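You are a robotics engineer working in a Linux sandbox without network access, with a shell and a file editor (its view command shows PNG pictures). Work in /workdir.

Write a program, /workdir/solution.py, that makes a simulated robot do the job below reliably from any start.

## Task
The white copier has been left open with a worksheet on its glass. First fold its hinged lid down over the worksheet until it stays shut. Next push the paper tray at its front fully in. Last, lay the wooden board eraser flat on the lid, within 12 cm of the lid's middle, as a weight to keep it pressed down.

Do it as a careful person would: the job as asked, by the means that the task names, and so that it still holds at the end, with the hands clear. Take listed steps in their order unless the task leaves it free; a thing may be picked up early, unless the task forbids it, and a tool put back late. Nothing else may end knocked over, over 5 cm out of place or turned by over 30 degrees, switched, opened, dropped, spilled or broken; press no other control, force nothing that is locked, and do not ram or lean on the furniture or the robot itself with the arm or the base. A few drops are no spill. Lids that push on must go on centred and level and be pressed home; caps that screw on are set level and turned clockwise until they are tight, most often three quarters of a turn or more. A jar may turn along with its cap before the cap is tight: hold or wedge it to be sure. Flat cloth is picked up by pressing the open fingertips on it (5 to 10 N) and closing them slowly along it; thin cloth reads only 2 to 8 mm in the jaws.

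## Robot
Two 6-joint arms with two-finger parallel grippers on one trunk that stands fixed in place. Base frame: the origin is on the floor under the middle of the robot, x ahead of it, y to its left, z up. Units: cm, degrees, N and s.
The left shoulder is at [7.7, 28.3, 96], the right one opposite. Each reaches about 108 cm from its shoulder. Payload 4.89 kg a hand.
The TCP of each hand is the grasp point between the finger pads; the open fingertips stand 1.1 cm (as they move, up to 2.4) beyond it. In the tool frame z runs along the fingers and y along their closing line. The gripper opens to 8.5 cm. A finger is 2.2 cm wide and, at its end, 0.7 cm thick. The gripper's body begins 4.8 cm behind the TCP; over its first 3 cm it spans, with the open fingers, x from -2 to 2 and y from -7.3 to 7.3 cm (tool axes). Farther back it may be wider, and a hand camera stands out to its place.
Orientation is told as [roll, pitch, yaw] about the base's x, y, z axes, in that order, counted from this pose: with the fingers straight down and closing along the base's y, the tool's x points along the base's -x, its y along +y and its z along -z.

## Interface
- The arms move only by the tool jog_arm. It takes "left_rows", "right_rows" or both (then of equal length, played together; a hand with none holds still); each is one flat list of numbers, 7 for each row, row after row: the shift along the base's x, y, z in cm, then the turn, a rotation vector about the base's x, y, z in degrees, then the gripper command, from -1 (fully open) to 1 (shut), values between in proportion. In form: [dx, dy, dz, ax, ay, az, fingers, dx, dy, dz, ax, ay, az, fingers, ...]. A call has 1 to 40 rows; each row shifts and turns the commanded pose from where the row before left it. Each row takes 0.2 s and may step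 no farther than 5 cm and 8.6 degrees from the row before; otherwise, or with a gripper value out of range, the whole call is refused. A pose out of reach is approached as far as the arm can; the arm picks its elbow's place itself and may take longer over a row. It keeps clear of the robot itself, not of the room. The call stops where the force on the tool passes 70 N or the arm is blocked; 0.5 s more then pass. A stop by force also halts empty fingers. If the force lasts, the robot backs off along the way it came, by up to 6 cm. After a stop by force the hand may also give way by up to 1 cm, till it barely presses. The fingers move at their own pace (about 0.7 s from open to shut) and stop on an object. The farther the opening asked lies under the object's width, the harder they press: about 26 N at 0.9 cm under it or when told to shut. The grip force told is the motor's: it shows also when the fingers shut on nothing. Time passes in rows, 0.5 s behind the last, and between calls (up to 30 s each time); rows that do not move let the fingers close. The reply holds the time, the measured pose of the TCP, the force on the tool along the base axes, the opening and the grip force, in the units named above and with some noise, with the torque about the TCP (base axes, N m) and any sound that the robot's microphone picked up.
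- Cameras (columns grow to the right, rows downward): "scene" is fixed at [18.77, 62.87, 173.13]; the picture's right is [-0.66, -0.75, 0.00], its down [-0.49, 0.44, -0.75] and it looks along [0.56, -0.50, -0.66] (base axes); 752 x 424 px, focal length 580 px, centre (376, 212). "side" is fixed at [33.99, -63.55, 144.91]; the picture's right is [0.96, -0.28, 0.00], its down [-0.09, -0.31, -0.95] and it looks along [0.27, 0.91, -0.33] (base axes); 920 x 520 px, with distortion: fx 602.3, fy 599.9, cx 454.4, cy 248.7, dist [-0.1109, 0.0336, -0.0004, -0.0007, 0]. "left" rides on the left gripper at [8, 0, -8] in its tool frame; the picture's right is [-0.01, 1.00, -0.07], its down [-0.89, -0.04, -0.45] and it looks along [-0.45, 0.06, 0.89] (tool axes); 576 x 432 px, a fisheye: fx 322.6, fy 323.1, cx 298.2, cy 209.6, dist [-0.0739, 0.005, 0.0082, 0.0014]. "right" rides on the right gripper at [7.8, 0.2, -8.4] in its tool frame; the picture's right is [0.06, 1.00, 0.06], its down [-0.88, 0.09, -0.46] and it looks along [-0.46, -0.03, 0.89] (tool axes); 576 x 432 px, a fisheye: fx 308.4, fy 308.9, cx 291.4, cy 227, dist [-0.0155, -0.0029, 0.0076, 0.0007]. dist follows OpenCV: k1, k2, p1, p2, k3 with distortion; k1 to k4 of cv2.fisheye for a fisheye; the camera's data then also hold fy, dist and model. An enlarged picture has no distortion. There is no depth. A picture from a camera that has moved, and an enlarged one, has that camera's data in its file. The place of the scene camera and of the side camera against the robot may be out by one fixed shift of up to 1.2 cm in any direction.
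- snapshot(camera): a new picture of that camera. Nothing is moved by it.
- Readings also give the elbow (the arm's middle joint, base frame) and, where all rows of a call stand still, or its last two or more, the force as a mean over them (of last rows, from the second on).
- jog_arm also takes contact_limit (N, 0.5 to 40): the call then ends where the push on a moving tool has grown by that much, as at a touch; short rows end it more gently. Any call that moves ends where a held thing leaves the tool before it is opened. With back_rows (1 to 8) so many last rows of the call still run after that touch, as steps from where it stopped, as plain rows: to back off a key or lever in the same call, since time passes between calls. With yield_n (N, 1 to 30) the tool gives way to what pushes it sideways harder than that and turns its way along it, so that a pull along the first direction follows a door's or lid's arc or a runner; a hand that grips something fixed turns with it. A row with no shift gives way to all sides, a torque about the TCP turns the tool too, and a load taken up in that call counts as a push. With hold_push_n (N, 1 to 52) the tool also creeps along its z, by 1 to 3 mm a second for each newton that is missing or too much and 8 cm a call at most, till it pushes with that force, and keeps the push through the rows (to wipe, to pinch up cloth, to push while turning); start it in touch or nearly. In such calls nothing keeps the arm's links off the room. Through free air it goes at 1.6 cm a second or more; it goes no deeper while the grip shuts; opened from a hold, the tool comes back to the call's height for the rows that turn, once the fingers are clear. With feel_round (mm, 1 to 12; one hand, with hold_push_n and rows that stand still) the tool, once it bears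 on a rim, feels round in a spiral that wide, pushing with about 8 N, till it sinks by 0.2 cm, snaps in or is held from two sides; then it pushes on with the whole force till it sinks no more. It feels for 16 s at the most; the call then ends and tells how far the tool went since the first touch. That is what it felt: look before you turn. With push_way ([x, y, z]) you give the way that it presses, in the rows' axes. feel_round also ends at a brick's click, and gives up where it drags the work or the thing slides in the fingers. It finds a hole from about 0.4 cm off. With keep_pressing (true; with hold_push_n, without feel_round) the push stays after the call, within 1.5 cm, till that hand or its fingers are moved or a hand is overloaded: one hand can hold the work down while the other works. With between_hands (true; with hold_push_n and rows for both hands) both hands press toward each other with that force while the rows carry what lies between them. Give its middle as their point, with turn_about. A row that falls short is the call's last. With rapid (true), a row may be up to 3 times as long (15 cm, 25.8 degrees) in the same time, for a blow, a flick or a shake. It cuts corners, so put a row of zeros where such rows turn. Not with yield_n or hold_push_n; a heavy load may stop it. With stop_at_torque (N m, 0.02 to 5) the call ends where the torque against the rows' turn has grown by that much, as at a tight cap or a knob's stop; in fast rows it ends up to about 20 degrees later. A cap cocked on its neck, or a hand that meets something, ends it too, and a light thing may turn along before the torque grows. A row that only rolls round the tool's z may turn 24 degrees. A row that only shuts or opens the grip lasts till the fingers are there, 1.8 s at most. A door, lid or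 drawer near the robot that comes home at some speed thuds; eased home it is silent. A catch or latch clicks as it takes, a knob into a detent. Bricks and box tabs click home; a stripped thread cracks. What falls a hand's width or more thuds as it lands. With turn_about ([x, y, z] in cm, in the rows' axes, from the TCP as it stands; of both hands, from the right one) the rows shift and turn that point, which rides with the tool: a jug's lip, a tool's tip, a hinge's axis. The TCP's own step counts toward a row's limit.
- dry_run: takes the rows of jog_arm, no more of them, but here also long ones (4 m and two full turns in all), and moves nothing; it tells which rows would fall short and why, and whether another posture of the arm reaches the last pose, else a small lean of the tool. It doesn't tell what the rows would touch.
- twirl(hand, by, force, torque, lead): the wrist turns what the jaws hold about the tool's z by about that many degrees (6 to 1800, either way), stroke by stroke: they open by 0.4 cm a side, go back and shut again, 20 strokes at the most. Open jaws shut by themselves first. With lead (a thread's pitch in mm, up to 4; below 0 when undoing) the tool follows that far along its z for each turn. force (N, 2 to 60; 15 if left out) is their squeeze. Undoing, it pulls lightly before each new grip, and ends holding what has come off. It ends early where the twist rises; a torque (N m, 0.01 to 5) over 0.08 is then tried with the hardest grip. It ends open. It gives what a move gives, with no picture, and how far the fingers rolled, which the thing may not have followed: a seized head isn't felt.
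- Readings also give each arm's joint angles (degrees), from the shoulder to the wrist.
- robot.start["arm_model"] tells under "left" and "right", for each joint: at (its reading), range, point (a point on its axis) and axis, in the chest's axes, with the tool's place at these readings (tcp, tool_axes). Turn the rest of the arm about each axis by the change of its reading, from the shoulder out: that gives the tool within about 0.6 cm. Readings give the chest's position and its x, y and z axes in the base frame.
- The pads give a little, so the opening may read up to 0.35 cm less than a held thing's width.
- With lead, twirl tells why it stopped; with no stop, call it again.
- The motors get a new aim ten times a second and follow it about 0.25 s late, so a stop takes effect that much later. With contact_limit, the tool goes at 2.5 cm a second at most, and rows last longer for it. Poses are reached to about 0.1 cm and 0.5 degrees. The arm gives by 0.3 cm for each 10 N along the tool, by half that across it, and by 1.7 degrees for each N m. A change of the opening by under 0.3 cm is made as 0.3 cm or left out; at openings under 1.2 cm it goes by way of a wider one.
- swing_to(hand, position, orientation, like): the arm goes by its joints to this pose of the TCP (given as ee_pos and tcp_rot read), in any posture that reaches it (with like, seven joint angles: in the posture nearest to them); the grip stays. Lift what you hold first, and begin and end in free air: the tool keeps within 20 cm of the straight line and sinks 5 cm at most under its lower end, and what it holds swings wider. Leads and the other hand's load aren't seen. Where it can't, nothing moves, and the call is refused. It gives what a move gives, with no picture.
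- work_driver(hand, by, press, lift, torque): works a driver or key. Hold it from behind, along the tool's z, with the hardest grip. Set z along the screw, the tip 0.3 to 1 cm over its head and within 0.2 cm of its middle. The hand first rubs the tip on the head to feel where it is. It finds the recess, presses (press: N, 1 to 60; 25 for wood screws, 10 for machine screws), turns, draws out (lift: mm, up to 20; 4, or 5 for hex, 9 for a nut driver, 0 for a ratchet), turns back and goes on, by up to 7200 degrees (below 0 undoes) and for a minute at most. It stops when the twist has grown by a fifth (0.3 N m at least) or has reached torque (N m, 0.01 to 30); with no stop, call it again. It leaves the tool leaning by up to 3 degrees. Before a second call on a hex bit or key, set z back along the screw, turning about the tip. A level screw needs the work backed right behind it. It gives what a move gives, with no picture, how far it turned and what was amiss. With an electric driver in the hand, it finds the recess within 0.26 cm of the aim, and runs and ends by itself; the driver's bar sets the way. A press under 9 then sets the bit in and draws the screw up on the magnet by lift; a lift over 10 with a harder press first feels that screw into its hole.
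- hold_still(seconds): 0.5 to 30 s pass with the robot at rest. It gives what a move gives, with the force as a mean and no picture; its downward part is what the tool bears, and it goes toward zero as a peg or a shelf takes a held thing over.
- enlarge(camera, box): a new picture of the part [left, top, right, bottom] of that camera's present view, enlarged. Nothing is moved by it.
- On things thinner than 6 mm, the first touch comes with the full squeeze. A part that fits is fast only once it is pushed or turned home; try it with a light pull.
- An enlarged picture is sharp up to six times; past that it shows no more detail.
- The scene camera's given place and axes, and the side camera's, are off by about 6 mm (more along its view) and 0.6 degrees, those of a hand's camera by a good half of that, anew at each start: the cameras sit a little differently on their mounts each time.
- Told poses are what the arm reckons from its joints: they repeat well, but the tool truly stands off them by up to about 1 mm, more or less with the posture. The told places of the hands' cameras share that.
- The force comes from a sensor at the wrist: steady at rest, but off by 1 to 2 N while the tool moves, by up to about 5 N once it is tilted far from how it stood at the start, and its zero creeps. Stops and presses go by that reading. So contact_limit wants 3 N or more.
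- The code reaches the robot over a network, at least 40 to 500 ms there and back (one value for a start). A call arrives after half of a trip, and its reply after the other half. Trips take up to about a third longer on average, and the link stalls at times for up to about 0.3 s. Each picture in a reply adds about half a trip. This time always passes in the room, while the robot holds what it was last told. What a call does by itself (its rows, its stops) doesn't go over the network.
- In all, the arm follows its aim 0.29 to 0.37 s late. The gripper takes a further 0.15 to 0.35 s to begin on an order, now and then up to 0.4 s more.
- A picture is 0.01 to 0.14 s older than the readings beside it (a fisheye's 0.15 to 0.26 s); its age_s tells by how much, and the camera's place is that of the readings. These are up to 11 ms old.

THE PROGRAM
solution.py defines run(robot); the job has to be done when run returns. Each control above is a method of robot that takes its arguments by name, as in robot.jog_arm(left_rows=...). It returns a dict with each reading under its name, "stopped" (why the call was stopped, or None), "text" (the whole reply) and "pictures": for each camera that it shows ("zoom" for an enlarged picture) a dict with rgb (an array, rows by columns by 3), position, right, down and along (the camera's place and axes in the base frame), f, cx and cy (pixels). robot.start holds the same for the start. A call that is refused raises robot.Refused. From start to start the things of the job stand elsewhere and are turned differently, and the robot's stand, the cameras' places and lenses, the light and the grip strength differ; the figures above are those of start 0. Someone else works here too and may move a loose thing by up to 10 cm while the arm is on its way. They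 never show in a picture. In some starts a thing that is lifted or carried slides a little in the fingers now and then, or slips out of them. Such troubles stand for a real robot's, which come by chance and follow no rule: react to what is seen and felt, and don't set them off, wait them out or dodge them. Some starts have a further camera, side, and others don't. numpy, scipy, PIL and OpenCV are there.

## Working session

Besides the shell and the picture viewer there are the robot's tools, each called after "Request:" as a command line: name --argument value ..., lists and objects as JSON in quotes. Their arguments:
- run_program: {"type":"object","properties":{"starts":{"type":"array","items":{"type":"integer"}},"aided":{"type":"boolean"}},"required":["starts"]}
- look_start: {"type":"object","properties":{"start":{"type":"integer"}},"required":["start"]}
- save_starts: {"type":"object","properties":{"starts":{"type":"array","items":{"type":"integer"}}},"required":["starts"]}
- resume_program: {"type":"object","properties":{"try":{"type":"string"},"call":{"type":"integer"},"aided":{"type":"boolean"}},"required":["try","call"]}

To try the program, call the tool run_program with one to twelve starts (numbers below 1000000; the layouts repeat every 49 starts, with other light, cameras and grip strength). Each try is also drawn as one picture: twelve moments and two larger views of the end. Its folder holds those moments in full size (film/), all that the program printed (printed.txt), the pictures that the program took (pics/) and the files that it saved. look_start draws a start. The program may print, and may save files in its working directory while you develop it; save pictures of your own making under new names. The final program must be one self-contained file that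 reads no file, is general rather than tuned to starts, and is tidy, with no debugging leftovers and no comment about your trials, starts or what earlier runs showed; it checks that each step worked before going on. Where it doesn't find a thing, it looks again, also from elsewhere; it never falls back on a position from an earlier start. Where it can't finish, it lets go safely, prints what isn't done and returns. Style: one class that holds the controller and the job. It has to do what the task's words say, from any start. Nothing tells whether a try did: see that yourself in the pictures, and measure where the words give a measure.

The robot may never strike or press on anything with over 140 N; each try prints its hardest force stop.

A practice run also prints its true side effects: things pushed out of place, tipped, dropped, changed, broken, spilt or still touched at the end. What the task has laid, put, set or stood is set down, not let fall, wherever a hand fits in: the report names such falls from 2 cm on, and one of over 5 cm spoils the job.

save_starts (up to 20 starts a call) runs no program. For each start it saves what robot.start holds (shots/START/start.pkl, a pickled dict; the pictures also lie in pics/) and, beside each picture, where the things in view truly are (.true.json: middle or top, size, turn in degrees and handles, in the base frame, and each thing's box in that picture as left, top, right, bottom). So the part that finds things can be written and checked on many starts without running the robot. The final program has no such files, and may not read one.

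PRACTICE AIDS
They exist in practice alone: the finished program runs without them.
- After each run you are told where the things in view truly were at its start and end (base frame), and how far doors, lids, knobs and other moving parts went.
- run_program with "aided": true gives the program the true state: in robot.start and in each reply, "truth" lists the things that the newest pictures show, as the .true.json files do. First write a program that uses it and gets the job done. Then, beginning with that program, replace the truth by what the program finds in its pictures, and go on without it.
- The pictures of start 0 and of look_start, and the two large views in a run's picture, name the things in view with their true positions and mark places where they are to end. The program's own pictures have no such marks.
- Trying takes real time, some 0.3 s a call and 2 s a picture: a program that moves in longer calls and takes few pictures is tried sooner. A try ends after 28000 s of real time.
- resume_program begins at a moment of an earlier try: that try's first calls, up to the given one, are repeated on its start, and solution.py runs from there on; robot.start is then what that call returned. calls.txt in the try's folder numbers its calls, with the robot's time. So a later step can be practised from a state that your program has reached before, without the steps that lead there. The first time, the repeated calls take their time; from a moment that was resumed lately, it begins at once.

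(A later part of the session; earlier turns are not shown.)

View /tmp/nine.png

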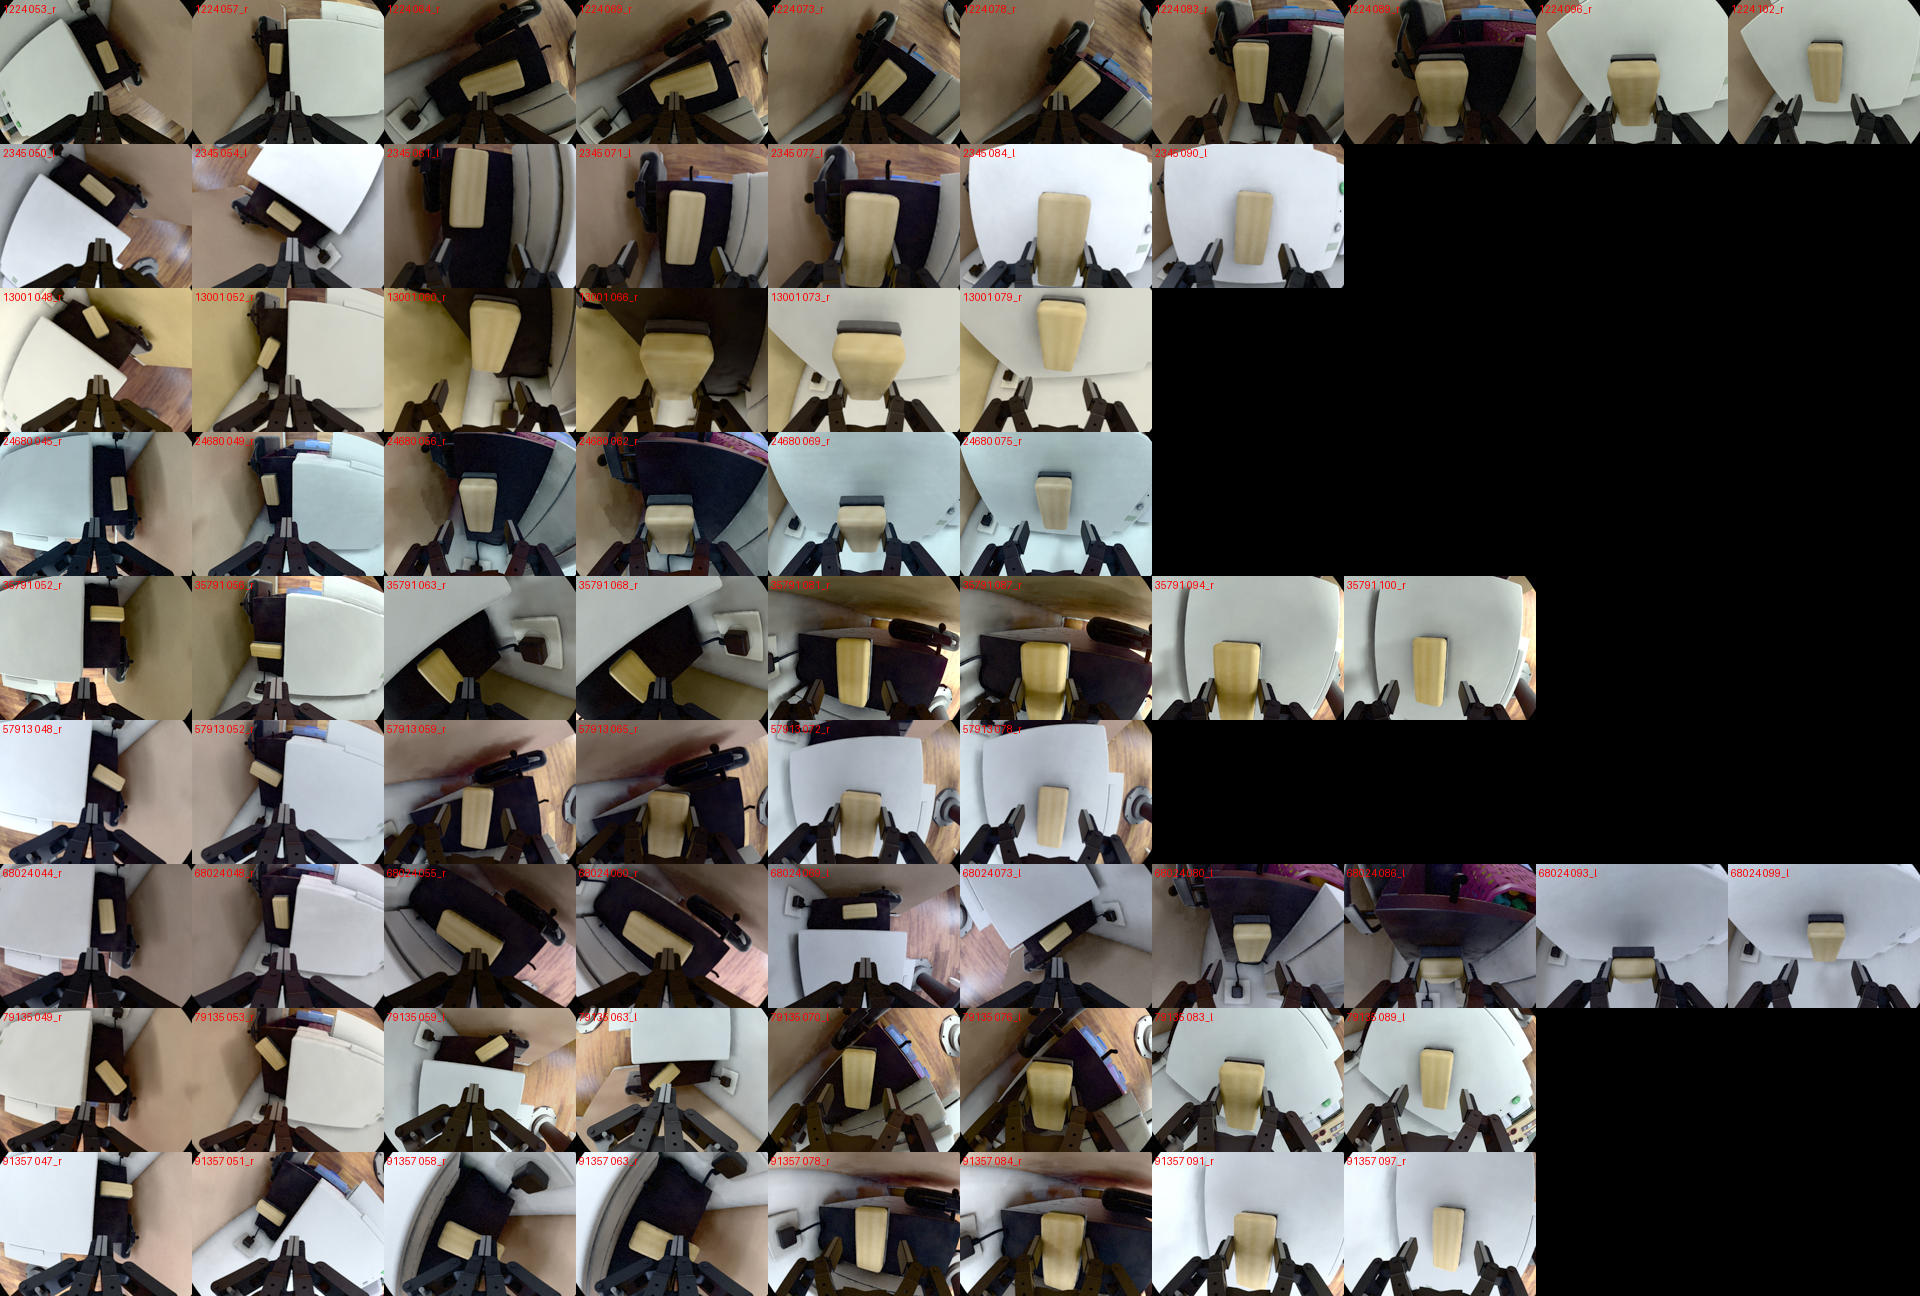

